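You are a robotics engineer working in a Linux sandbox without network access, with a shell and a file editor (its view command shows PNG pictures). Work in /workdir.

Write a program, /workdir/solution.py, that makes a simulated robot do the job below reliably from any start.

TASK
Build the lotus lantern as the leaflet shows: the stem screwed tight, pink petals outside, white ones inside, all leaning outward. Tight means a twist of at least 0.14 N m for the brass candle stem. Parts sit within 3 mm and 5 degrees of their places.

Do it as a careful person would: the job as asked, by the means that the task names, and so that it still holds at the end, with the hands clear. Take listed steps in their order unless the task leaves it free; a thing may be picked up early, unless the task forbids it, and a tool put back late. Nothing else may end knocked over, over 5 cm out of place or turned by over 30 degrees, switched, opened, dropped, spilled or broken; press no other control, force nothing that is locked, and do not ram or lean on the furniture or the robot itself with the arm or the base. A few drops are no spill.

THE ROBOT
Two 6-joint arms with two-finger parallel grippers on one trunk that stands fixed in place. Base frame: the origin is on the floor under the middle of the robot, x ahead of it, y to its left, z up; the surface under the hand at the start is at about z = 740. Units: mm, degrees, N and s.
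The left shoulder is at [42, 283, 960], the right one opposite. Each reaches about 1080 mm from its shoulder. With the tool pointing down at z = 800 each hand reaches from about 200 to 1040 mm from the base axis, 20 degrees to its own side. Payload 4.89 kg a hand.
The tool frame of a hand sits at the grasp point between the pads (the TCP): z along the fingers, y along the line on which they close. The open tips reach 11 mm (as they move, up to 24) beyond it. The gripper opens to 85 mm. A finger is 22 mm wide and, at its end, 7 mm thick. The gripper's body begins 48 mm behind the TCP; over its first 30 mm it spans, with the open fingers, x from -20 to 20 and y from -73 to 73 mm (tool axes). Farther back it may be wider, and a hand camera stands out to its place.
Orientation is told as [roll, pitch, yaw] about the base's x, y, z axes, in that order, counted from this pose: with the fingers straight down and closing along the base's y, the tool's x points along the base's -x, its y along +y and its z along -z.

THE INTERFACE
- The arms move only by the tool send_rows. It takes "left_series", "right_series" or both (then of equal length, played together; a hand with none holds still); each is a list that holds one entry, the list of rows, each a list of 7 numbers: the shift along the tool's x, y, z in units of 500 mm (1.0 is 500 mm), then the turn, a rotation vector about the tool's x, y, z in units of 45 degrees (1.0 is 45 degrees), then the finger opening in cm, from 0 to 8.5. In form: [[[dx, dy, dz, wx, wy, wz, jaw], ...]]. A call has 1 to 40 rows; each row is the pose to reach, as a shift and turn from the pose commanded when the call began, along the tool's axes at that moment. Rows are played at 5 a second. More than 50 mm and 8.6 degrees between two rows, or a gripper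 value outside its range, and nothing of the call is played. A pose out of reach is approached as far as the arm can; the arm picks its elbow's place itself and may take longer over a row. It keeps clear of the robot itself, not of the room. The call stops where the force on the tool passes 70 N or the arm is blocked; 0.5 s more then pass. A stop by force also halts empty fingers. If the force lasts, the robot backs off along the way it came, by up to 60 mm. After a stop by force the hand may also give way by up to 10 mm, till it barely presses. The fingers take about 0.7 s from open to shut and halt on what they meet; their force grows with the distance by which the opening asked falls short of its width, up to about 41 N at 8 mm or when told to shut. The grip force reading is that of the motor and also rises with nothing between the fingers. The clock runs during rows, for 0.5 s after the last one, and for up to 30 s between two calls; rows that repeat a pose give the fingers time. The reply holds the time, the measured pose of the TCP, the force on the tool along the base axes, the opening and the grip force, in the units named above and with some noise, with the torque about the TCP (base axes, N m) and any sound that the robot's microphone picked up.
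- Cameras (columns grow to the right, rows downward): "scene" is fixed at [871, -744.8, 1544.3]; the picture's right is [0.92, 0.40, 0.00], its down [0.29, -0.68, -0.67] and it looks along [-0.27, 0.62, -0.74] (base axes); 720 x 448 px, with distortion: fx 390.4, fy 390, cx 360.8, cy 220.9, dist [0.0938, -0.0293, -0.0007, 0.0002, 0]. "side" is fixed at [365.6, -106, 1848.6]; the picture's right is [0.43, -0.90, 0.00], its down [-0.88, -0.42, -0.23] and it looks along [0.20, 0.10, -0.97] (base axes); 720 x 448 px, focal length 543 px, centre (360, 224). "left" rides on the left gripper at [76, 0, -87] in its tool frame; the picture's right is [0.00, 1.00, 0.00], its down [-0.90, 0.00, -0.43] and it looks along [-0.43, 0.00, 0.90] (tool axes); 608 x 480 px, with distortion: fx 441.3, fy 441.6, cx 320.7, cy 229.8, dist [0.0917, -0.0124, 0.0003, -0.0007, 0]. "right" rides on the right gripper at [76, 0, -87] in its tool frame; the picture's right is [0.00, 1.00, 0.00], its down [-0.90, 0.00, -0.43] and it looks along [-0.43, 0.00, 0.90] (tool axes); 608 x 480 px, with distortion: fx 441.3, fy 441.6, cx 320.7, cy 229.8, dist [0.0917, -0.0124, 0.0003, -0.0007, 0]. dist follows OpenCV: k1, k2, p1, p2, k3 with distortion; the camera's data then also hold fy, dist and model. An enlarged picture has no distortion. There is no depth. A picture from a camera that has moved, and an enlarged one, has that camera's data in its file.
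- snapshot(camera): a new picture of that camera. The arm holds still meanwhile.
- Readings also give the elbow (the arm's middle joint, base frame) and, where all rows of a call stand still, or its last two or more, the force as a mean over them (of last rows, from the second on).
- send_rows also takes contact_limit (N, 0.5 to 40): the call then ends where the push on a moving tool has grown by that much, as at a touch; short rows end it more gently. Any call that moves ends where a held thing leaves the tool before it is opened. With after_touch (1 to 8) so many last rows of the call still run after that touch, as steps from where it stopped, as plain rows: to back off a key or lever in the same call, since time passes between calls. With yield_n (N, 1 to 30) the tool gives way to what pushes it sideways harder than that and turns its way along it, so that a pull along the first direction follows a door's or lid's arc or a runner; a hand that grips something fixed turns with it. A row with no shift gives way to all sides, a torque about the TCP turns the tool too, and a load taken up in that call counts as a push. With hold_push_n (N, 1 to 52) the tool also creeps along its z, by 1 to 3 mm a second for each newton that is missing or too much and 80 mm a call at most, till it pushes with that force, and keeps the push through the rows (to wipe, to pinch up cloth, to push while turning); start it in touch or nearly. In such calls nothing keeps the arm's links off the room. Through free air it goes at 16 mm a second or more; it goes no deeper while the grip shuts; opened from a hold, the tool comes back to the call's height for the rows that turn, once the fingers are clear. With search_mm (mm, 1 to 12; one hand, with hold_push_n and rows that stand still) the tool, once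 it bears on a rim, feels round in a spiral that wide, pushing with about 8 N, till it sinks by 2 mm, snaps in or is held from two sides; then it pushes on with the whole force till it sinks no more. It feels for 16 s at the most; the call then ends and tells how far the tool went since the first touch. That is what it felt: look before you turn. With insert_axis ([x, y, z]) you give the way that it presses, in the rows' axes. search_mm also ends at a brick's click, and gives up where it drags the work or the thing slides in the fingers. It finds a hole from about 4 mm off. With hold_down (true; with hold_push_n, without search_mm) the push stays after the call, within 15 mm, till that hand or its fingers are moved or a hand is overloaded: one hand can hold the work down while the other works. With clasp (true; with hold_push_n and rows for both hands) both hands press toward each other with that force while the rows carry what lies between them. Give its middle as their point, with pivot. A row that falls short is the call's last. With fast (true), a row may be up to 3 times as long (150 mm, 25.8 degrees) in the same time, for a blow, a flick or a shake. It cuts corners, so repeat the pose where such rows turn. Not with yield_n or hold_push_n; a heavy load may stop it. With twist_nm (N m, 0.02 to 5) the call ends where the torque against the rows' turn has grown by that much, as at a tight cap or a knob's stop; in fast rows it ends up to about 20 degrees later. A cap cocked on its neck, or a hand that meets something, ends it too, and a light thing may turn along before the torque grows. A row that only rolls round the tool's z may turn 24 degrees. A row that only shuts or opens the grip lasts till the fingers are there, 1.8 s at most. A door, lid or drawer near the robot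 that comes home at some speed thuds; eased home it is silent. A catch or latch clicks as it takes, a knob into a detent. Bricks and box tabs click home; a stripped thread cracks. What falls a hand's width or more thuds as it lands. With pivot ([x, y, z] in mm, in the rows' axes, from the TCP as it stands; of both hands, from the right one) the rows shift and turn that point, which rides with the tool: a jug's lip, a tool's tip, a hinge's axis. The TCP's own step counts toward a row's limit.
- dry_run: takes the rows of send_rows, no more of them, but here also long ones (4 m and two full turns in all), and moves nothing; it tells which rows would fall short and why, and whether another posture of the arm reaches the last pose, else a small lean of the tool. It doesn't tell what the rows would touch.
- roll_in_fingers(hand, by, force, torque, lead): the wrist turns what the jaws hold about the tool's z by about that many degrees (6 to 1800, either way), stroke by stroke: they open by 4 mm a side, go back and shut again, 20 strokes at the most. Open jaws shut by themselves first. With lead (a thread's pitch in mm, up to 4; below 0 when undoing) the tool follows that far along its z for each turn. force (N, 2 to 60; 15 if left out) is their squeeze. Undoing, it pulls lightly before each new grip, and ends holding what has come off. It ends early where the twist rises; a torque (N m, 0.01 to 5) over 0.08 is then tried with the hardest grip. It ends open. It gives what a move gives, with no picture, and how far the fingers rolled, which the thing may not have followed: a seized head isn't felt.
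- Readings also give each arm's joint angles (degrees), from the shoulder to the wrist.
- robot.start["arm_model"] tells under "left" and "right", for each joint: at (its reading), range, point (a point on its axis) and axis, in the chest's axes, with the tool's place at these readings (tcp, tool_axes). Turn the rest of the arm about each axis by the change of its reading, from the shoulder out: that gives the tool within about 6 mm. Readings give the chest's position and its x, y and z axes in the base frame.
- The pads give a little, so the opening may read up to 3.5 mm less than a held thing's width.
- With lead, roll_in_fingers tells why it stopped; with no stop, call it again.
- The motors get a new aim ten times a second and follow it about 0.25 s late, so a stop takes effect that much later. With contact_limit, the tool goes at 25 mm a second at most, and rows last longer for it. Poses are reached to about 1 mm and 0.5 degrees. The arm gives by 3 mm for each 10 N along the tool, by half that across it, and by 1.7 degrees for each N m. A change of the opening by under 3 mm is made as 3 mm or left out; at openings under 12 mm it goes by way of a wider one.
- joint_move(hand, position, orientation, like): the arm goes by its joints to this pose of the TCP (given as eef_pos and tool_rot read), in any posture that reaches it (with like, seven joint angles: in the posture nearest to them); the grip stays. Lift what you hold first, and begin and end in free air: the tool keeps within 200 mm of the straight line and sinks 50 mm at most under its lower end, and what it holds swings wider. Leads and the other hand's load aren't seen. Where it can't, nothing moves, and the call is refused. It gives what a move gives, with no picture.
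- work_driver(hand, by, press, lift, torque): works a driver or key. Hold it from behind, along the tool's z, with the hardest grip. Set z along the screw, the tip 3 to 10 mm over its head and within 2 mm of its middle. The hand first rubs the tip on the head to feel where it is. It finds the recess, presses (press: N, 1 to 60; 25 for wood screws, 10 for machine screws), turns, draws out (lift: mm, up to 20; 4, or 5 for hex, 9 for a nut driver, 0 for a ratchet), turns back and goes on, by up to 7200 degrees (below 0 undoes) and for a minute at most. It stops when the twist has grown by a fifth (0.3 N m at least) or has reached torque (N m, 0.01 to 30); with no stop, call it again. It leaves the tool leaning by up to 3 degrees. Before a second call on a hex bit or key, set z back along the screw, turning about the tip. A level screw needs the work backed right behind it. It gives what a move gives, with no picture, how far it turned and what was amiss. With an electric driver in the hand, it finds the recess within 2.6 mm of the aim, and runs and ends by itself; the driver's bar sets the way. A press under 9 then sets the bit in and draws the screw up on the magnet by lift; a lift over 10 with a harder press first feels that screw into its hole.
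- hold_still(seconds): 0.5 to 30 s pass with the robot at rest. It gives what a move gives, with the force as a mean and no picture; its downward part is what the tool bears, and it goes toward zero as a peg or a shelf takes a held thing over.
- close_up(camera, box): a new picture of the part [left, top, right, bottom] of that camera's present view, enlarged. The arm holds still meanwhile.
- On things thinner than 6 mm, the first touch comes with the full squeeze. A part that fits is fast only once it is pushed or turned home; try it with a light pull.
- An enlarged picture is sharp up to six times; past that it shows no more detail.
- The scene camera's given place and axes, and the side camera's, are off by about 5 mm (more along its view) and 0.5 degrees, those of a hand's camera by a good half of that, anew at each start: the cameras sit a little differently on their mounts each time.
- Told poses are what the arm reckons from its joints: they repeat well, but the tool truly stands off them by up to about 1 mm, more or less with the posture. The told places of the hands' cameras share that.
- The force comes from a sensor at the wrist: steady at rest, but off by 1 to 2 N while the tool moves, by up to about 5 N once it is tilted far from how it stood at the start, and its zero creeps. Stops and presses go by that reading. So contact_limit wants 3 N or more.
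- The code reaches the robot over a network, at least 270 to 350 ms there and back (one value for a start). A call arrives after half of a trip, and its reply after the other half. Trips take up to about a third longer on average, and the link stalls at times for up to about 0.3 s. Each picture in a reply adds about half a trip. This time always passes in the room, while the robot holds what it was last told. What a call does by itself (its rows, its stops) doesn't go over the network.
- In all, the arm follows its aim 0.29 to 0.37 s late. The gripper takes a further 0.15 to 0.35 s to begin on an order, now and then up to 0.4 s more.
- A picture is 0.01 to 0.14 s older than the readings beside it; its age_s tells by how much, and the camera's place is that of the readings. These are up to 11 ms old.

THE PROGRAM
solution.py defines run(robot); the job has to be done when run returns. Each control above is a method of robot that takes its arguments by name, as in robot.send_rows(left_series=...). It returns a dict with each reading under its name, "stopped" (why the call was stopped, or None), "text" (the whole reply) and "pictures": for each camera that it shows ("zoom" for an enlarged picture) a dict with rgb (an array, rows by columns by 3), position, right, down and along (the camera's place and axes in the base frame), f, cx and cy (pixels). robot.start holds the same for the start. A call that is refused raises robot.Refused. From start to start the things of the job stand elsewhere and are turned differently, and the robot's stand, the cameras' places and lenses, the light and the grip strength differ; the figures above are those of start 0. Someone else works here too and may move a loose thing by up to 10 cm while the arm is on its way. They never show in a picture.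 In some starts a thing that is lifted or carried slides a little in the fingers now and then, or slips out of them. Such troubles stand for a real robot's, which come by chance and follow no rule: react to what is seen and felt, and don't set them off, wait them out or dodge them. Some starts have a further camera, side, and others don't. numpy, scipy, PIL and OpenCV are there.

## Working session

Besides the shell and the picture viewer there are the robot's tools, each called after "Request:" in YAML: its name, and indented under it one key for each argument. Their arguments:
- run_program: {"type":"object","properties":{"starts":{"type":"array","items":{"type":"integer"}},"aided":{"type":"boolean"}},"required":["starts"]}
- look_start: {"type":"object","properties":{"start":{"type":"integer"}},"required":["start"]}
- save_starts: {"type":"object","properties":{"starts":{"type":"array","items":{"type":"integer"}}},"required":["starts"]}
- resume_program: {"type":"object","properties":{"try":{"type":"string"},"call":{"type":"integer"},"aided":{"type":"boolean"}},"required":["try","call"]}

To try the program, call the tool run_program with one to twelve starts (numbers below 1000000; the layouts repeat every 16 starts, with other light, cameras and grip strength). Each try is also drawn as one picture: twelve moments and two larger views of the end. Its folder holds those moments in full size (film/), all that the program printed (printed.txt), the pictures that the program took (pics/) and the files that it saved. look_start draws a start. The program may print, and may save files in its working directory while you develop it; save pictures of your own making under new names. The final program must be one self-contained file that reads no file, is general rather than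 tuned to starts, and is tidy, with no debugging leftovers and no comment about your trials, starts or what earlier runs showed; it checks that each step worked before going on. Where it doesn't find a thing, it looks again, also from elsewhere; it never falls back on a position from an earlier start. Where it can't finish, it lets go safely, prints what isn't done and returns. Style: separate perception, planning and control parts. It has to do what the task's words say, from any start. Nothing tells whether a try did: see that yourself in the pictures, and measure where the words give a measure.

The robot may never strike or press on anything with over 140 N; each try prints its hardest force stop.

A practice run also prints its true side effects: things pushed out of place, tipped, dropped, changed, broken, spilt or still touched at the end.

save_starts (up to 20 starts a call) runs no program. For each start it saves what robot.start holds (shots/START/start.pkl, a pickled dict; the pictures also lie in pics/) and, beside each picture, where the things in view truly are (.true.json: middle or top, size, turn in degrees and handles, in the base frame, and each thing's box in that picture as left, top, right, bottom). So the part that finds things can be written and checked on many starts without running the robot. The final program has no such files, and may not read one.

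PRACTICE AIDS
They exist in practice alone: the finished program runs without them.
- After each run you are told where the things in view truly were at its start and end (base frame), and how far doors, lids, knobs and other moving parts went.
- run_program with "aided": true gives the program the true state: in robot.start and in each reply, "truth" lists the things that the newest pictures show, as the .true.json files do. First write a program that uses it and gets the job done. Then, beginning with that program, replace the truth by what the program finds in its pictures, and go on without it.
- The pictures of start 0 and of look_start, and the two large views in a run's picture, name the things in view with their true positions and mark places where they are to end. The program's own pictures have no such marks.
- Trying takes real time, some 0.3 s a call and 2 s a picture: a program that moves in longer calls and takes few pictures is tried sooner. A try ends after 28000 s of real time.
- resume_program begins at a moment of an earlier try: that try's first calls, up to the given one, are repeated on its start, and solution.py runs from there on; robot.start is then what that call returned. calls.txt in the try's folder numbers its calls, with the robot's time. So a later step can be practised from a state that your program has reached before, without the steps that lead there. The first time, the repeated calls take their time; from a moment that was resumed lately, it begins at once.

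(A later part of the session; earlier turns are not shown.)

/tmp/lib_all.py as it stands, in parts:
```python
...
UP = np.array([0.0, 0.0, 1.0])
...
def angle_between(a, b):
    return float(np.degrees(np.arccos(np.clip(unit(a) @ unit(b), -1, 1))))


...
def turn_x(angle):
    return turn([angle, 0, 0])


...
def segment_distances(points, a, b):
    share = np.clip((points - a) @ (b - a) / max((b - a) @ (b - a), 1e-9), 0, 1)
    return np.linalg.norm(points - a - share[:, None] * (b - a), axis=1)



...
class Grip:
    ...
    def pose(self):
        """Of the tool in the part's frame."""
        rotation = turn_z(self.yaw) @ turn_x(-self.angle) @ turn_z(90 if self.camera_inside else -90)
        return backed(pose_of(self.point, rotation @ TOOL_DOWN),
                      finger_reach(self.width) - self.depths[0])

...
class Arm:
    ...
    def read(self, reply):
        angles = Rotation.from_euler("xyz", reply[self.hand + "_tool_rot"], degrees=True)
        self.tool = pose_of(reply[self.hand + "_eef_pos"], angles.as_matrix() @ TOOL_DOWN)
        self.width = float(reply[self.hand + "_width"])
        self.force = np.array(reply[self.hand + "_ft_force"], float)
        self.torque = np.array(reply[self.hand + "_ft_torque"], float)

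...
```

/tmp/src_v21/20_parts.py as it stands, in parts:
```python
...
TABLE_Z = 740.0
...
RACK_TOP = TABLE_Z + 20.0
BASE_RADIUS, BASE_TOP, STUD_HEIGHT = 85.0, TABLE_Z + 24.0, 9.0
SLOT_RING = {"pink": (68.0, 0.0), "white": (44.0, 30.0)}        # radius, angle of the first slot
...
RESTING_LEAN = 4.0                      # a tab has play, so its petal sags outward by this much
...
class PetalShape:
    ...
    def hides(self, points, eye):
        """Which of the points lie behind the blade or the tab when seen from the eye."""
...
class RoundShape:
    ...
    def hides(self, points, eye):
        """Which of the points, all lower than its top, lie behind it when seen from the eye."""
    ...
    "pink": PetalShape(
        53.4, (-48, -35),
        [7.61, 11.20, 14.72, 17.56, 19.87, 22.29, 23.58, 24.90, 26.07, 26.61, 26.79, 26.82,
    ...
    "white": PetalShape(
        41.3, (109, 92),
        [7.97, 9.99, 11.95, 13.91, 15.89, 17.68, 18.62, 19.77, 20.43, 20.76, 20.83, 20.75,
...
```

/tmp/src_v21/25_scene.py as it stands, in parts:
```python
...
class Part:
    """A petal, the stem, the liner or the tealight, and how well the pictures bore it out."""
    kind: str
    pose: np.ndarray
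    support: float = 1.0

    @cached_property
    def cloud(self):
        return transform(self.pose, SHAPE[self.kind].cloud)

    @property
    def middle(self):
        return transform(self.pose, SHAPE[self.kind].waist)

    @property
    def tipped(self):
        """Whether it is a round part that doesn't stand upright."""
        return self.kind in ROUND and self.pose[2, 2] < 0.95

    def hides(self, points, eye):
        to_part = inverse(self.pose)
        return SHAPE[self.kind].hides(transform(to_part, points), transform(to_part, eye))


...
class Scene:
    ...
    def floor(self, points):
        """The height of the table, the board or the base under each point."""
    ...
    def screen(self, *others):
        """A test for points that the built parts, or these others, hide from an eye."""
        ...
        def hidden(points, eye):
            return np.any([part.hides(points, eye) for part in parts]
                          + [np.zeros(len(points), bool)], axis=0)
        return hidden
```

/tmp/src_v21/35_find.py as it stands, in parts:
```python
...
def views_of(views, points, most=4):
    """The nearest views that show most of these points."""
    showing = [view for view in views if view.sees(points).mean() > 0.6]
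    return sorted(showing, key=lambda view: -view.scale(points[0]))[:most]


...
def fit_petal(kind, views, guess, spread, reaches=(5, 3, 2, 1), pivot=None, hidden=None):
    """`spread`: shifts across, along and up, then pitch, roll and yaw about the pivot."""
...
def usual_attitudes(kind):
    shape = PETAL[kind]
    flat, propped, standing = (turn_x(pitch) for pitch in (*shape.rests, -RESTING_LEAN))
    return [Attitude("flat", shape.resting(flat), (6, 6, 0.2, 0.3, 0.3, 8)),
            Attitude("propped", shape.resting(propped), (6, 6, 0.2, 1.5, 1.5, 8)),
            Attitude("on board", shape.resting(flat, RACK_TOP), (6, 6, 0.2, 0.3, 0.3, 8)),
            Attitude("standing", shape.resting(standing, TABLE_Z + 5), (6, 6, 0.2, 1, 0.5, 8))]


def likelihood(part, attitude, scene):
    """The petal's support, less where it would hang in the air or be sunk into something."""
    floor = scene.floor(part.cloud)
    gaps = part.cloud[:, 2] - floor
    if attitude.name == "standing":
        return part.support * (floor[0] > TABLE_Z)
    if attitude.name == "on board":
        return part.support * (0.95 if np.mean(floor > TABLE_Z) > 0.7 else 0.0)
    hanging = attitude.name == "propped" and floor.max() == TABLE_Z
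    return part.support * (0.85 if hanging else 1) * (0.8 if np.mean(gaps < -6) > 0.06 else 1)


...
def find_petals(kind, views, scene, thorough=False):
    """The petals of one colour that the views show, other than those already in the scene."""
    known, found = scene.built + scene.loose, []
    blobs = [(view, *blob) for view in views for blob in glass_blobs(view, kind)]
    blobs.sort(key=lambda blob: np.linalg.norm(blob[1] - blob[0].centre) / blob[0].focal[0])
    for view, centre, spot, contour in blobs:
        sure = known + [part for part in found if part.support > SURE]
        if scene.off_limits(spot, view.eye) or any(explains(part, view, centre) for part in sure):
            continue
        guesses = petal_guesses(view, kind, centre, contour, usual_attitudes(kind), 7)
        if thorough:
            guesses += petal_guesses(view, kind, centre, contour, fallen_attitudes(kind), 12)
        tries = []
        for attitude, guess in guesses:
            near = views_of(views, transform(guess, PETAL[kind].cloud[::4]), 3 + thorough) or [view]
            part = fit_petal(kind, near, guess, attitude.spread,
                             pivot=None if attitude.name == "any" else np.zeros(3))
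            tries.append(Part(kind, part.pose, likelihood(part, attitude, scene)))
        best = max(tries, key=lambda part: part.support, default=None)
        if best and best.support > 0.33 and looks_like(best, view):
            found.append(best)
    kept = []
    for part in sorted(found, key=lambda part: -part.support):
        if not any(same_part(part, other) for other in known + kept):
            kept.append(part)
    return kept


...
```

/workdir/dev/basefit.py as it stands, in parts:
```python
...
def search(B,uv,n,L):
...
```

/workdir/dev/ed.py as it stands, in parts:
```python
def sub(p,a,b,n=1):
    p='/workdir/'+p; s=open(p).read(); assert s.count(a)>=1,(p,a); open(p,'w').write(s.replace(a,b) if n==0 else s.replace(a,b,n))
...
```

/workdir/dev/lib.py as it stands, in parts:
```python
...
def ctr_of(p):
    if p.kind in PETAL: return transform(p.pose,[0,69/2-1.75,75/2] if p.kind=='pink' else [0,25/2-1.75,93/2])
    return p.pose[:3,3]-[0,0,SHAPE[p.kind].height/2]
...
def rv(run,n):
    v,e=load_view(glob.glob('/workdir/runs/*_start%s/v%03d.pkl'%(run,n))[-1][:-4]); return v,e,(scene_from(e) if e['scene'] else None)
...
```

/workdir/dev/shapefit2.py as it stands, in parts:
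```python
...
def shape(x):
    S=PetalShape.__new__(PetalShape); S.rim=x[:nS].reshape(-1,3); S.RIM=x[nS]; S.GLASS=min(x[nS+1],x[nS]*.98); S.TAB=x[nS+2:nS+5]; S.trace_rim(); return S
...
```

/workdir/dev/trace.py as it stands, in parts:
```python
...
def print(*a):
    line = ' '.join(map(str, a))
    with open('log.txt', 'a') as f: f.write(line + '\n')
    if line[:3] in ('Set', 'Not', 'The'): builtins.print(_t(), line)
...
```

View /tmp/m.png

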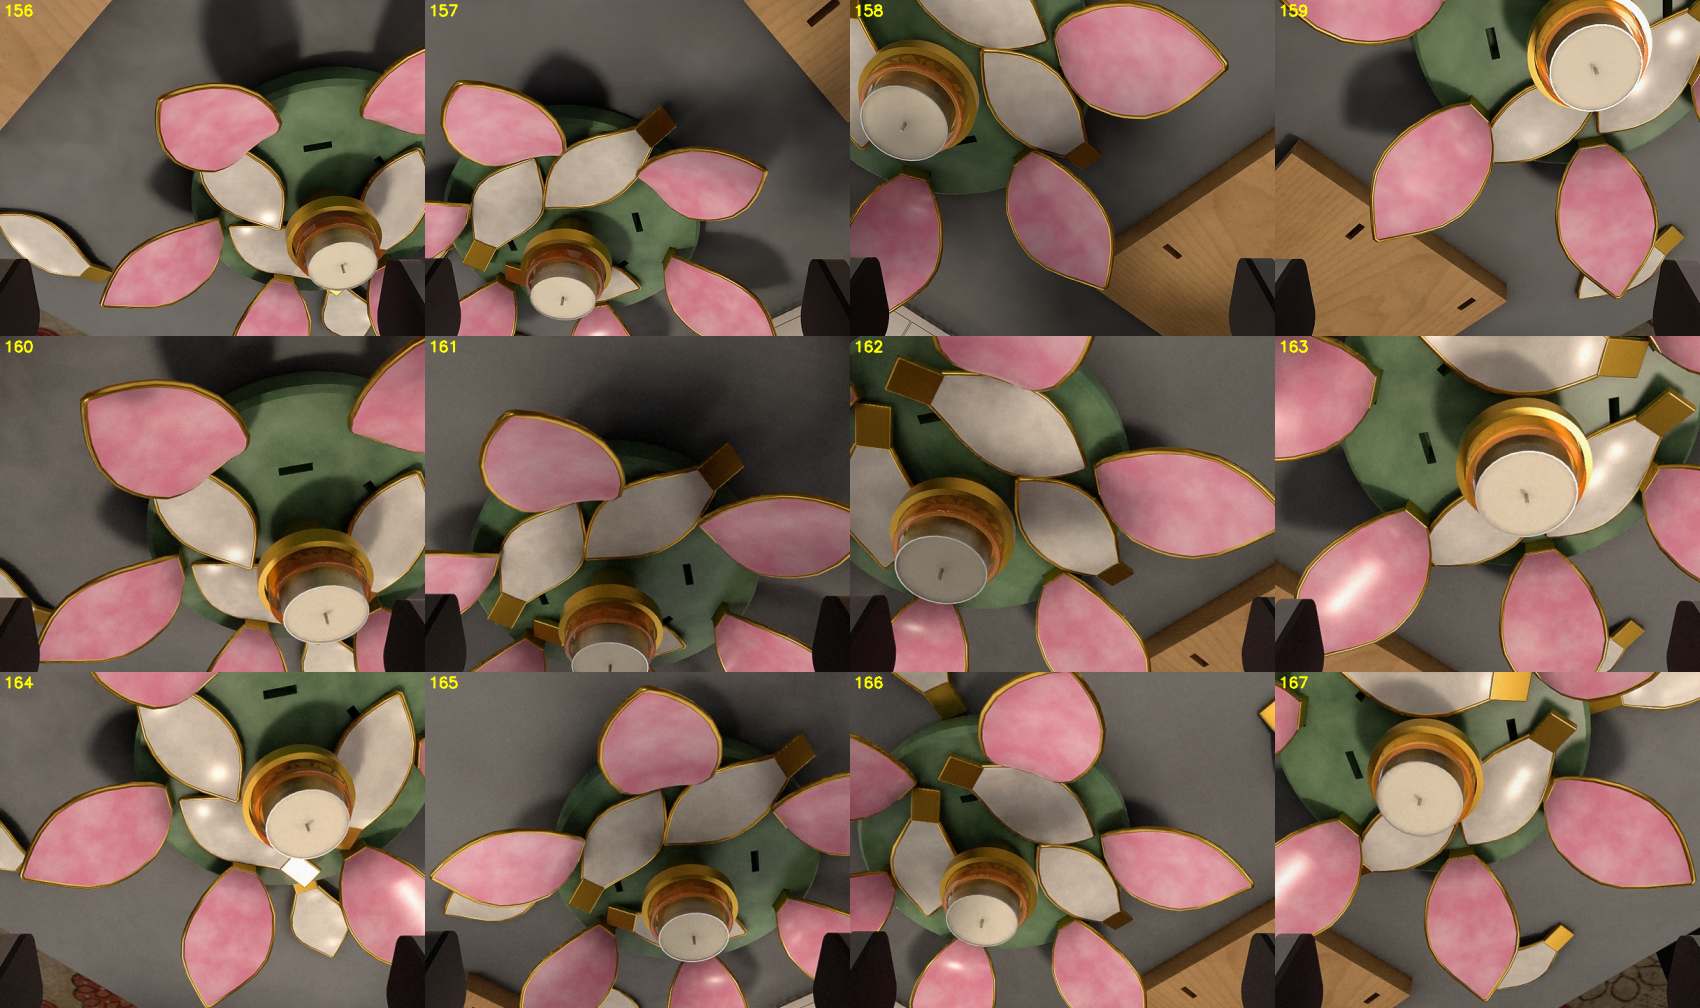

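```bash
cd /workdir && for d in runs/01[789]* runs/020*; do echo "== $d"; grep -B3 -E "^ *[0-9]* *Setback" $d/log.txt 2>/dev/null | grep -E "Setback|JOB|grasp|thud" | cut -c1-150 | head -14; done
```

```text
== runs/017_start64
== runs/017_start65
== runs/018_start66
== runs/018_start67
== runs/018_start68
== runs/018_start69
== runs/019_start70
== runs/019_start71
== runs/019_start72
== runs/019_start73
== runs/020_start74
  63   grasp right 54.8 28.7
Setback: the stem left the right hand.
 938   grasp right 41.5 28.4
Setback: the white petal left the right hand.
== runs/020_start75
== runs/020_start76
== runs/020_start77
  46 JOB stem [397.  -5. 776.] 0.91 right rim 0 in c-0 -> ('stem', 0)  None cpu 6
Setback: the fingers met something on their way to the stem.
 266   grasp right 37.6 8.7
Setback: the tealight left the right hand.
 348   grasp left 16.1 23.6
Setback: the white petal left the left hand.
 392   grasp left 16.1 23.9
Setback: the white petal left the left hand.
 755   grasp right 41.6 23.7
Setback: the white petal left the right hand.
 799   grasp left 16.1 23.6
Setback: the white petal left the left hand.
1090 JOB white [ 577. -296.  753.] 0.42 right tab 90.29848004733203 out c8 -> ('white', 5)  (25, True, array([ 550., -286.,  815.])) cpu 74
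Setback: the white petal isn't where it was.
== runs/020_start78
 213   grasp left 37.8 19.9
Setback: the tealight left the left hand.
Setback: no tealight is to be had.
Setback: no tealight is to be had.
Setback: no tealight is to be had.
Setback: no tealight is to be had.
== runs/020_start87
Setback: the petal doesn't go into its slot.
1174 JOB white [ 356. -153.  743.] 0.63 right across 108.91264815745352 out c5 -> None  None cpu 59
Setback: the fingers shut to 0 mm on the white petal.
Setback: stopped in row 3 (right hand): the held thing left the tool; the commanded pose is now the measured one.
```

```bash
cd /workdir && for d in runs/01[789]*; do echo "== $d"; grep -B2 -E "Setback" $d/printed.txt | grep -E "Setback|JOB|grasp|thud" | cut -c1-150 | head -14; done; grep -E "JOB|Setback|grasp|held|thud" runs/020_start77/log.txt | cut -c1-150 | sed -n 1,70p
```

```text
== runs/017_start64
Setback: the base isn't where it was.
Setback: the base is not to be seen.
Setback: no liner is to be had.
Setback: no liner is to be had.
 309 JOB liner [617. 172. 775.] 0.90 left rim 0 in c-1 -> ('liner', 0) None cpu 33
Setback: the liner isn't where it was.
Setback: no liner is to be had.
Setback: no liner is to be had.
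 372 JOB liner [617. 172. 775.] 0.92 left rim -15 in c2 -> ('liner', 0) None cpu 54
Setback: the liner isn't where it was.
Setback: no liner is to be had.
Setback: no liner is to be had.
 438 JOB liner [617. 172. 775.] 0.92 left rim 15 in c5 -> ('liner', 0) None cpu 73
Setback: the liner isn't where it was.
== runs/017_start65
Setback: the fingers shut to 0 mm on the stem.
 314   grasp right 54.7 30.8
Setback: the stem doesn't get tight.
Setback: an arm fell short of its aim.
Setback: an arm fell short of its aim.
Setback: an arm fell short of its aim.
Setback: an arm fell short of its aim.
Setback: an arm fell short of its aim.
Setback: an arm fell short of its aim.
Setback: an arm fell short of its aim.
Setback: an arm fell short of its aim.
Setback: an arm fell short of its aim.
Setback: an arm fell short of its aim.
Setback: an arm fell short of its aim.
== runs/018_start66
Setback: the fingers shut to 34 mm on the tealight.
Setback: the base isn't where it was.
Setback: stopped in row 1 (right hand): the held thing left the tool; the commanded pose is now the measured one.
Setback: the base isn't where it was.
Setback: the base is not to be seen.
Setback: no white petal is to be had.
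== runs/018_start67
Setback: the liner doesn't stand in its place.
Setback: no liner is to be had.
Setback: no liner is to be had.
Setback: no liner is to be had.
Setback: no liner is to be had.
Setback: no liner is to be had.
== runs/018_start68
Setback: the base isn't where it was.
 660 JOB pink [373.  -1. 754.] 1.00 right waist -42 in c9 -> ('pink', 5) None cpu 58
Setback: the pink petal isn't where it was.
1152 JOB white [655. 356. 825.] 0.37 left tab -131 in c-0 -> None None cpu 91
Setback: the white petal isn't where it was.
Setback: the base isn't where it was.
Setback: the base is not to be seen.
== runs/018_start69
Setback: the base isn't where it was.
 539 JOB pink [398.  -1. 754.] 1.00 left waist -20 in c-0 -> ('pink', 3) None cpu 81
Setback: the pink petal isn't where it was.
Setback: the fingers shut to 6 mm on the pink petal.
 678   grasp left 53.3 33.1
Setback: the left hand has no clear way.
Setback: the left hand has no clear way.
Setback: the left hand has no clear way.
== runs/019_start70
 710 JOB white [ 337. -361.  743.] 0.40 left tab 132.9907611521142 in c11 -> ('white', 5) (25, True, array([ 410., -286.,  815.])) cpu 37
Setback: the left hand has no clear way.
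 739 JOB white [ 337. -360.  743.] 0.45 left tab 132.98732363632408 out c17 -> ('white', 5) (25, True, array([ 340., -353.,  815.])) cpu 45
Setback: the left hand has no clear way.
1080 JOB white [ 330. -372.  743.] 0.63 left tab 108.96748807850643 out c1 -> ('white', 5) (25, True, array([ 340., -353.,  815.])) cpu 95
Setback: the left hand has no clear way.
== runs/019_start71
Setback: no pink petal is to be had.
Setback: no pink petal is to be had.
Setback: no pink petal is to be had.
Setback: no pink petal is to be had.
Setback: no pink petal is to be had.
== runs/019_start72
Setback: the fingers shut to 34 mm on the tealight.
== runs/019_start73
 436   grasp left 53.5 44.8
Setback: the pink petal left the left hand.
 565   grasp left 53.5 44.9
Setback: the petal can't go in as it is held.
 766   grasp left 16.0 45.3
Setback: the white petal left the left hand.
  46 JOB stem [397.  -5. 776.] 0.91 right rim 0 in c-0 -> ('stem', 0)  None cpu 6
Setback: the fingers met something on their way to the stem.
  86 JOB stem [416. -62. 775.] 0.84 right rim 0 in c-0 -> ('stem', 0)  None cpu 14
 105   grasp right 54.8 23.6
 212   grasp right 54.8 23.8
 217 JOB liner [310. 128. 756.] 0.92 left rim 0 in c-1 -> ('liner', 0)  None cpu 15
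 233   grasp left 46.9 9.2
 251 JOB tealight [ 302. -142.  760.] 0.99 right rim 0 in c-1 -> ('tealight', 0)  None cpu 16
 266   grasp right 37.6 8.7
 268   !! stopped in row 5 (right hand): the held thing left the tool; the commanded pose is now the measured one []
Setback: the tealight left the right hand.
 291 JOB tealight [ 301. -141.  760.] 0.99 right rim -15 in c3 -> ('tealight', 0)  None cpu 24
 311   grasp right 37.6 8.7
 329 JOB white [413.  94. 743.] 0.63 left tab 109.0364460357378 out c-0 -> None  None cpu 25
 348   grasp left 16.1 23.6
 350   !! stopped in row 5 (left hand): the held thing left the tool; the commanded pose is now the measured one []
Setback: the white petal left the left hand.
 374 JOB white [421.  74. 743.] 0.65 left tab 108.93162186482559 out c-0 -> None  None cpu 31
 392   grasp left 16.1 23.9
 394   !! stopped in row 5 (left hand): the held thing left the tool; the commanded pose is now the measured one []
Setback: the white petal left the left hand.
 418 JOB white [427.  72. 743.] 0.65 right tab 109.02053275472159 out c3 -> None  None cpu 37
 437   grasp right 16.1 23.4
 454 JOB pink [549. 186. 766.] 0.62 left waist -35 in c7 -> ('pink', 1)  None cpu 40
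 475   grasp left 53.7 23.9
 485   held v68 0.77 [-0.2 -0.6  0.5] [0.2 0.4 0.8]
 491   held v69 0.84 [ 0.1  0.1 -0. ] [0.1 0.2 0.2]
 502 JOB pink [293. 212. 754.] 0.63 left waist -20 in c-1 -> ('pink', 3)  None cpu 43
 521   grasp left 53.7 23.5
 527   held v72 0.80 [-0.  -0.2 -0. ] [ 0.5 -0.6 -0.7]
 533   held v73 0.79 [ 0.   0.  -0.1] [0. 0. 0.]
 546 JOB pink [419. 271. 795.] 0.68 left waist -10 in c0 -> ('pink', 2)  None cpu 45
 563   grasp left 53.7 23.9
 570   held v76 0.85 [ 0.  -0.1  1.5] [ 0.5 -1.4  2.6]
 575   held v77 0.85 [0.1 0.6 2.3] [1.2 0.2 2.7]
 591 JOB pink [673. 343. 754.] 0.55 left waist -20 in c-1 -> ('pink', 0)  None cpu 47
 606   grasp left 53.2 23.6
 612   held v80 0.91 [-0.1  0.9 -1.4] [-0.4 -0.9 -0.4]
 618   held v81 0.92 [ 0.  -0.1  0. ] [-0.2  0.1  0. ]
 652 JOB pink [565. 324. 766.] 0.59 left waist -35 in c6 -> ('pink', 5)  None cpu 48
 668   grasp left 53.7 24.2
 679   held v84 0.83 [ 0.1 -0.   1.2] [ 1.4 -2.   1.4]
 684   held v85 0.85 [-0.   0.1 -0.1] [ 0.2 -0.1 -0.1]
 696 JOB pink [309. 308. 754.] 0.61 left waist -10 in c3 -> ('pink', 4)  None cpu 49
 714   grasp left 53.2 23.0
 720   held v88 0.87 [0.2 0.9 0.4] [ 0.3 -0.8  1.8]
 725   held v89 0.87 [ 0.  -0.1 -0. ] [-0.  -0.1  0.2]
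 736 JOB white [ 506. -290.  800.] 0.79 right waist -12 in c6 -> ('white', 4)  None cpu 52
 755   grasp right 41.6 23.7
 757   !! stopped in row 5 (right hand): the held thing left the tool; the commanded pose is now the measured one []
Setback: the white petal left the right hand.
 780 JOB white [373.  98. 743.] 0.64 left tab 108.9737244439983 out c-1 -> ('white', 1)  (15, True, array([340., 118., 815.])) cpu 59
 799   grasp left 16.1 23.6
 801   !! stopped in row 5 (left hand): the held thing left the tool; the commanded pose is now the measured one []
Setback: the white petal left the left hand.
 824 JOB white [326.   3. 743.] 0.67 right tab 109.0503660715508 out c-0 -> ('white', 0)  (15, True, array([340.,  51., 815.])) cpu 67
 845   grasp right 16.1 23.9
 854   held v114 0.81 [-0.7 -1.3  1. ] [-0.6  0.  -0. ]
 861   grasp left 41.6 23.4
 875   held v115 0.94 [-0.2 -0.5  0.2] [-0.1 -0.6  0.4]
 880   held v116 0.93 [ 0.   0.  -0.1] [-0.   0.1  0.1]
 896 JOB white [343. 122. 743.] 0.64 left tab 108.99146984399682 out c-0 -> ('white', 1)  (25, True, array([340., 118., 815.])) cpu 69
 910   grasp left 16.1 23.9
 920   held v119 0.89 [-0.7 -1.4  0.7] [-0.2 -0.2 -0.5]
 927   grasp right 41.6 23.8
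 939   held v120 0.86 [-0.3 -0.2  0. ] [-0.2  0.1 -0.2]
 945   held v121 0.88 [ 0.  0. -0.] [ 0.  -0.1  0.2]
 960 JOB white [ 318. -203.  743.] 0.61 right tab 96.8888696433628 out c3 -> ('white', 3)  (15, True, array([ 340., -151.,  815.])) cpu 71
 974   grasp right 16.1 23.7
 983   held v124 0.84 [-0.7 -1.1  1.4] [-0.6  0.6  0.1]
```

```bash
cd /workdir && rm -rf /tmp/src_v22 && cp -r src /tmp/src_v22 && cat dev/t_find.py && cat dev/t_mock.py && sed -n 60,82p src/20_parts.py
```

```text
exec(open('/workdir/dev/lib.py').read())
import time
ims=[]
for n in map(int,sys.argv[1:]):
    vs=calibrated(n)[0]; T=truths(n); t0=time.process_time()
    base=find_base(vs); tb=[t for t in T if 'base' in t['name']][0]
    leaf=find_leaflet(vs,base); racks=find_racks(vs); t1=time.process_time()
    ro=Scene(base,leaf,racks)
    rs=[find_round(k,vs,ro) for k in ROUND]; t2=time.process_time()
    ps=[p for k in PETAL for p in find_petals(k,vs,ro)]; t3=time.process_time()
    if 0:print(n,'base',None if base is None else (base[:2,3]-tb['centre'][:2],round(wrap(azimuth(base[:3,0])-tb['yaw'],60),1)),'leaf',leaf[:2,3].round(),round(azimuth(leaf[:3,0])),'racks',[(int(s.half[1]),p[:2,3].round(),round(azimuth(p[:3,0]))) for s,p in racks],'t %.1f %.1f %.1f'%(t1-t0,t2-t1,t3-t2))
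    print(n,' '.join('%s %.2f(%.0f,%.0f)'%(p.kind[0],p.support,*compare(p,T)[:2]) if p else 'NONE' for p in rs),'|',len(ps),' '.join('%s%.2f%s'%(p.kind[0],p.support,'' if (np.abs(compare(p,T))<[6,5,4,6]).all() else '!(%.0f,%.0f,%.0f,%.0f)'%compare(p,T)) for p in ps))
    maps=[top_view(v,750) for v in vs]; im=(sum(c*s[...,None] for c,s in maps)/np.maximum(sum(s*1. for c,s in maps),1)[...,None]*120).clip(0,255).astype(np.uint8)[...,::-1].copy()
    px=lambda P:((np.array(P)[:,:2]-MAP_CORNER)/MAP_STEP)[:,::-1].round().astype(int)
    for P,col in [(transform(p,s.points),(255,0,0)) for s,p in racks]+[(transform(leaf,LEAFLET.edges(0).points),(0,0,255))]+[(transform(p.pose,PETAL[p.kind].wire),(0,160,0)) for p in ps]+[(p.cloud,(255,0,255)) for p in rs if p]:
        for q in px(P): cv2.circle(im,tuple(map(int,q)),1,col,-1)
    ims.append(np.ascontiguousarray(im[::-1,::-1][40:460,30:]))
montage(ims,3,'v/find_%s.png'%sys.argv[1],.9)
"""Runs the Builder with perfect perception and no physics on real or re-scattered layouts."""
exec(open('/workdir/dev/lib.py').read())
import time
class Refused(Exception): pass
class FakeRobot:
    Refused=Refused
    def __init__(s,n): s.start=pickle.load(open('/workdir/shots/%d/start.pkl'%n,'rb'))
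def play(self,paths,settle=0,**o):
    if not all(self.arms[h].can_follow(p) for h,p in paths.items()): raise Setback('a pose is out of reach')
    for h,p in paths.items(): self.arms[h].aim=self.arms[h].tool=p[-1]; self.rows=getattr(self,'rows',0)+len(p)
    return False
def grasp(self,hand,load): a=self.arms[hand]; a.load=load; a.width=load.width; a.opening=0
def release(self,hand,play=RELEASE_PLAY): a=self.arms[hand]; a.load=None; a.opening=a.width=min(a.width+play,85)
Body.play=play; Body.grasp=grasp; Body.release=release; Body.look=lambda *a,**k:None
fit_rings=lambda vs,p,*a:p
class Mock(Builder):
    def survey(self):
        for h,a in self.arms.items(): a.aim=a.tool=parkings(h)[0]; a.opening=a.width=85
        self.scene=self.truth; self.scene.loose=[Part(p.kind,p.pose,p.support) for p in self.scene.loose]; self.outdated=False
    def look_at(self,hand,part): return part
    def review(self): self.look_round(self.scene.base[:3, 3] + 30 * UP, 135, 340)
    def see_load(self,hand,**k): a=self.arms[hand]; return Part(a.load.kind,a.held)
    def see_base(self,*a,**k): pass
    def check_place(self,*a): pass
    def screw_stem(self,hand): pass
    def feel_into(self,hand,mouth,depth,*a,**k):
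        arm=self.arms[hand]; self.body.move(hand,arm.load.tool_for(shifted(mouth,-(depth+2)*UP))); return True
    def shove(self,job):
        Builder.shove(self,job); R=job.tool[:3,:3]; tip=min((transform(job.tool,[x,0,finger_reach(0)]) for x in (0,-11,11)),key=lambda p:round(p[2],2))
        part=min((p for p in self.scene.loose if p.kind in PETAL),key=lambda p:cdist(p.cloud[:,:2],[(tip+.2*job.shift)[:2]]).min())
        moved=list(shoved(part,self.scene.base,tip+np.outer(span(0,1,3/np.linalg.norm(job.shift)),job.shift)))[-1]
        self.log.append('SWING%s%s>%s/%.0f'%(part.kind[0],part.middle[:2].round(),moved.middle[:2].round(),angle_between(R[:,2],-UP))); self.scene.loose.remove(part); self.scene.loose.append(moved)
    def do(self,job):
        p=job.pick; s='%s:%s%s%d(%.0f)'%(p.part.kind[0],p.hand[0].upper(),p.grip.style[:2],p.grip.angle,p.cost)
        if job.place is None: s+='ASIDE'
        self.log.append(s); Builder.do(self,job)
review_places=lambda *a:None
def scatter(n,seed):
    rng=np.random.default_rng(seed); sc=scene_of(n)
    old=list(sc.loose); sc.loose=[p for p in old if p.kind in ROUND or not abs(wrap(pitch_of(p.pose)-PETAL[p.kind].rests[0]))<5]
    for kind in PETAL:
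        shape,rack=max(sc.racks,key=lambda r:r[1][1,3]*(1 if kind=='pink' else -1))
        while sum(p.kind==kind for p in sc.loose)<6:
            pose=shifted(PETAL[kind].resting(turn_z(rng.uniform(0,360))@turn_x(PETAL[kind].rests[0])),[*(rack[:2,3]+rng.uniform(-230,230,2)),0])
            p=Part(kind,pose); room=Room(sc)
            if sc.inset(p.middle)>-5 and room.distance_to(p.cloud)>0 and transform(inverse(sc.leaflet),p.cloud)[:,0].max()<-25: sc.loose.append(p)
    sc.outline_ground(); return sc
def trial(n,seed):
    b=Mock(FakeRobot(n)); b.truth=scatter(n,seed) if seed else scene_of(n); b.log=[]; t0=time.process_time()
    global print
    old=print; print=lambda *a:b.log.append('<<'+' '.join(map(str,a))+'>>')
    try: ok=b.build()
    finally: print=old
    odd=[l for l in b.log if 'SWING' in l or '<<' in l]
    print(n,seed,'OK' if ok else 'FAILED','%.0fs'%(time.process_time()-t0),'jobs',len([l for l in b.log if '<<' not in l]),'rows',b.body.rows,' '.join(odd if ok and not VERBOSE else b.log),
          '' if ok else [(p.kind,p.middle.round()) for p in b.scene.loose],flush=True)
    d=b.scene; pickle.dump(dict(scene=dict(base=d.base,leaflet=d.leaflet,racks=[(RACKS.index(s),p) for s,p in d.racks],loose=[(p.kind,p.pose,p.support) for p in d.loose],filled=d.filled,ground=d.ground)),open('/tmp/end_%d_%d.pkl'%(n,seed),'wb'))
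MOST_SETBACKS=3
VERBOSE=bool(os.environ.get('V'))
if __name__=='__main__':
    for a in sys.argv[1:]:
        n,seed=map(int,(a+':0').split(':')[:2]); trial(n,seed)
    def __init__(self, width, rests, half_widths, leans, heights):
        self.width = width                 # as the fingers feel it
        self.rests = rests                 # turns about x: flat on the table, propped on a board
        self.rim = np.c_[half_widths, leans, heights]
        widest = self.rim[:, 0] > self.rim[:, 0].max() - 0.6
        self.waist = self.rim[widest].mean(axis=0) * [0, 1, 1]
        self.tip = self.rim[-1] * [0, 1, 1]
        tab = grid([-7.8, 0, 7.8], [0], span(0, self.TAB[2], 5))
        self.cloud = np.concatenate([tab] + [self.rim * [s, 1, 1]
                                             for s in np.linspace(-1, 1, 7)])
        self.trace_rim()

    def resting(self, rotation, floor=TABLE_Z):
        """The pose, at the origin of the floor plan, in which it touches a floor so turned."""
        return pose_of([0, 0, floor + self.RIM - (self.cloud @ rotation[2]).min()], rotation)

    def trace_rim(self):
        """Points all round the rim's wire, each with its directions."""
        loop = np.concatenate([self.rim, self.rim[::-1] * [-1, 1, 1], self.rim[:1]])
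        rise = unit(np.diff(self.rim, axis=0) * [0, 1, 1])
        rise = np.concatenate([rise, rise[-1:], rise[::-1], rise[:1]])
        counts = [2] * (len(self.rim) - 1)
        counts = counts + [1] + counts + [6]
```

```bash
cd /workdir && cat > /tmp/ed1.py <<'E'
exec(open('/workdir/dev/ed.py').read())
sub('src/20_parts.py','''        self.rests = rests                 # turns about x: flat on the table, propped on a board
''','''        self.flat, self.propped, self.overturned = rests        # pitches in which it may lie
''')
sub('src/20_parts.py','''        self.tip = self.rim[-1] * [0, 1, 1]
''','')
sub('src/20_parts.py','53.4, (-48, -35),','53.4, (-48, -35, 146),')
sub('src/20_parts.py','41.3, (109, 92),','41.3, (109, 92, -75),')
sub('src/20_parts.py','BASE_RADIUS, BASE_TOP, STUD_HEIGHT = 85.0, TABLE_Z + 24.0, 9.0','BASE_RADIUS, BASE_TOP = 85.0, TABLE_Z + 24.0')
sub('src/25_scene.py','''            return np.any([part.hides(points, eye) for part in parts]
                          + [np.zeros(len(points), bool)], axis=0)
''','''            aim = points.mean(axis=0)
            reach = np.linalg.norm(points - aim, axis=1).max() + 60
            return np.any([part.hides(points, eye) for part in parts
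                           if segment_distances(part.middle[None], aim, eye)[0] < reach]
                          + [np.zeros(len(points), bool)], axis=0)
''')
sub('src/25_scene.py','''    @property
    def middle(self):''','''    @cached_property
    def middle(self):''')
sub('src/35_find.py','''    flat, propped, standing = (turn_x(pitch) for pitch in (*shape.rests, -RESTING_LEAN))
''','''    flat, propped, standing = map(turn_x, (shape.flat, shape.propped, -RESTING_LEAN))
''')
sub('src/35_find.py','''    hanging = attitude.name == "propped" and floor.max() == TABLE_Z
    return part.support * (0.85 if hanging else 1) * (0.8 if np.mean(gaps < -6) > 0.06 else 1)
''','''    if attitude.name == "propped" and floor.max() == TABLE_Z:
        return part.support * 0.85
    gap = min([gaps.min()] + [cdist(part.cloud, other.cloud).min() - 2
                              for other in scene.built + scene.loose])
    return part.support * (0.6 if gap > 7 else 1) * (0.8 if np.mean(gaps < -6) > 0.06 else 1)
''')
sub('src/35_find.py','''            part = fit_petal(kind, near, guess, attitude.spread,
                             pivot=None if attitude.name == "any" else np.zeros(3))
''','''            part = fit_petal(kind, near, guess, attitude.spread, hidden=scene.screen(),
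                             pivot=None if attitude.name == "any" else np.zeros(3))
''')
E
python3 /tmp/ed1.py; cat > /tmp/f.py <<'E'
exec(open('/workdir/dev/lib.py').read())
import time,re
log=open('/workdir/runs/025_start3/log.txt').read().split('\n')
rounds=[(int(m.group(1)),int(m.group(3)),m.group(2)) for l in log for m in [re.search(r'round v(\d+) \[(.*)\] (\d)',l)] if m]
T=[[603,-82,770,109],[471,28,744,75],[674,-96,768,75],[583,-182,744,75],[726,-220,746,109],[623,-8,765,68],[590,-212,745,75]]
for last,n,spot in rounds:
    if last<int(sys.argv[1]) or last>int(sys.argv[2]): continue
    vs=[rv(3,k)[0] for k in range(last-n+1,last+1)]; sc=rv(3,last)[2]; sc.loose=[]
    t=time.process_time(); ps=find_petals('white',vs,sc,True)
    def d(p):
        c=ctr_of(p); t=min(T,key=lambda t:np.linalg.norm(c-t[:3])); return '%s %.2f d%.0f t%.0f n%d'%(c.round(),p.support,np.linalg.norm(c-t[:3]),angle_between(p.pose[:3,2],UP)-t[3],len(views_of(vs,p.cloud[::4])))
    print(last,spot,'%.0fs'%(time.process_time()-t),' | '.join(map(d,ps)),flush=True)
E
(OMP_NUM_THREADS=1 python3 /tmp/f.py 80 125 > /tmp/f1.txt 2>&1 &); OMP_NUM_THREADS=1 python3 /tmp/f.py 136 170; sleep 20; cat /tmp/f1.txt
```

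```text
139 469.9  34.7 743.2 4s [470.  28. 744.] 0.64 d1 t-0 n4 | [366.  32. 786.] 0.50 d113 t75 n2
143 622.8 -15.3 763.4 12s [623.  -9. 766.] 0.71 d1 t1 n4 | [603. -81. 770.] 0.65 d1 t0 n4
159 629.1  15.5 799.9 12s [623.  -9. 765.] 0.64 d1 t0 n4 | [602. -81. 770.] 0.62 d1 t1 n3
163 621.3 -20.  763.1 15s [623.  -9. 766.] 0.70 d1 t1 n4 | [603. -81. 770.] 0.64 d1 t0 n4 | [692. -53. 832.] 0.35 d80 t77 n1
167 596.  -56.6 799.8 19s [ 583. -183.  744.] 0.73 d1 t-0 n2 | [623.  -9. 766.] 0.73 d1 t0 n4 | [603. -81. 770.] 0.63 d1 t0 n4 | [493.  11. 775.] 0.46 d42 t70 n2
89 601.9 -73.5 763.4 7s [623.  -9. 766.] 0.68 d1 t0 n4 | [603. -81. 770.] 0.64 d1 t0 n4
93 622.6 -15.3 763.5 13s [623.  -9. 766.] 0.67 d1 t0 n4 | [603. -81. 770.] 0.67 d1 t0 n4
97  588. -156.  758. 20s [ 591. -212.  746.] 0.62 d1 t-0 n4 | [603. -81. 770.] 0.57 d1 t1 n4
112  599.2 -211.2  743.  14s [ 591. -212.  746.] 0.70 d1 t-0 n4
116 628.7  15.4 799.8 16s [623.  -9. 766.] 0.67 d1 t0 n4 | [602. -81. 770.] 0.63 d1 t1 n3 | [ 596. -153.  767.] 0.55 d40 t-18 n1
```

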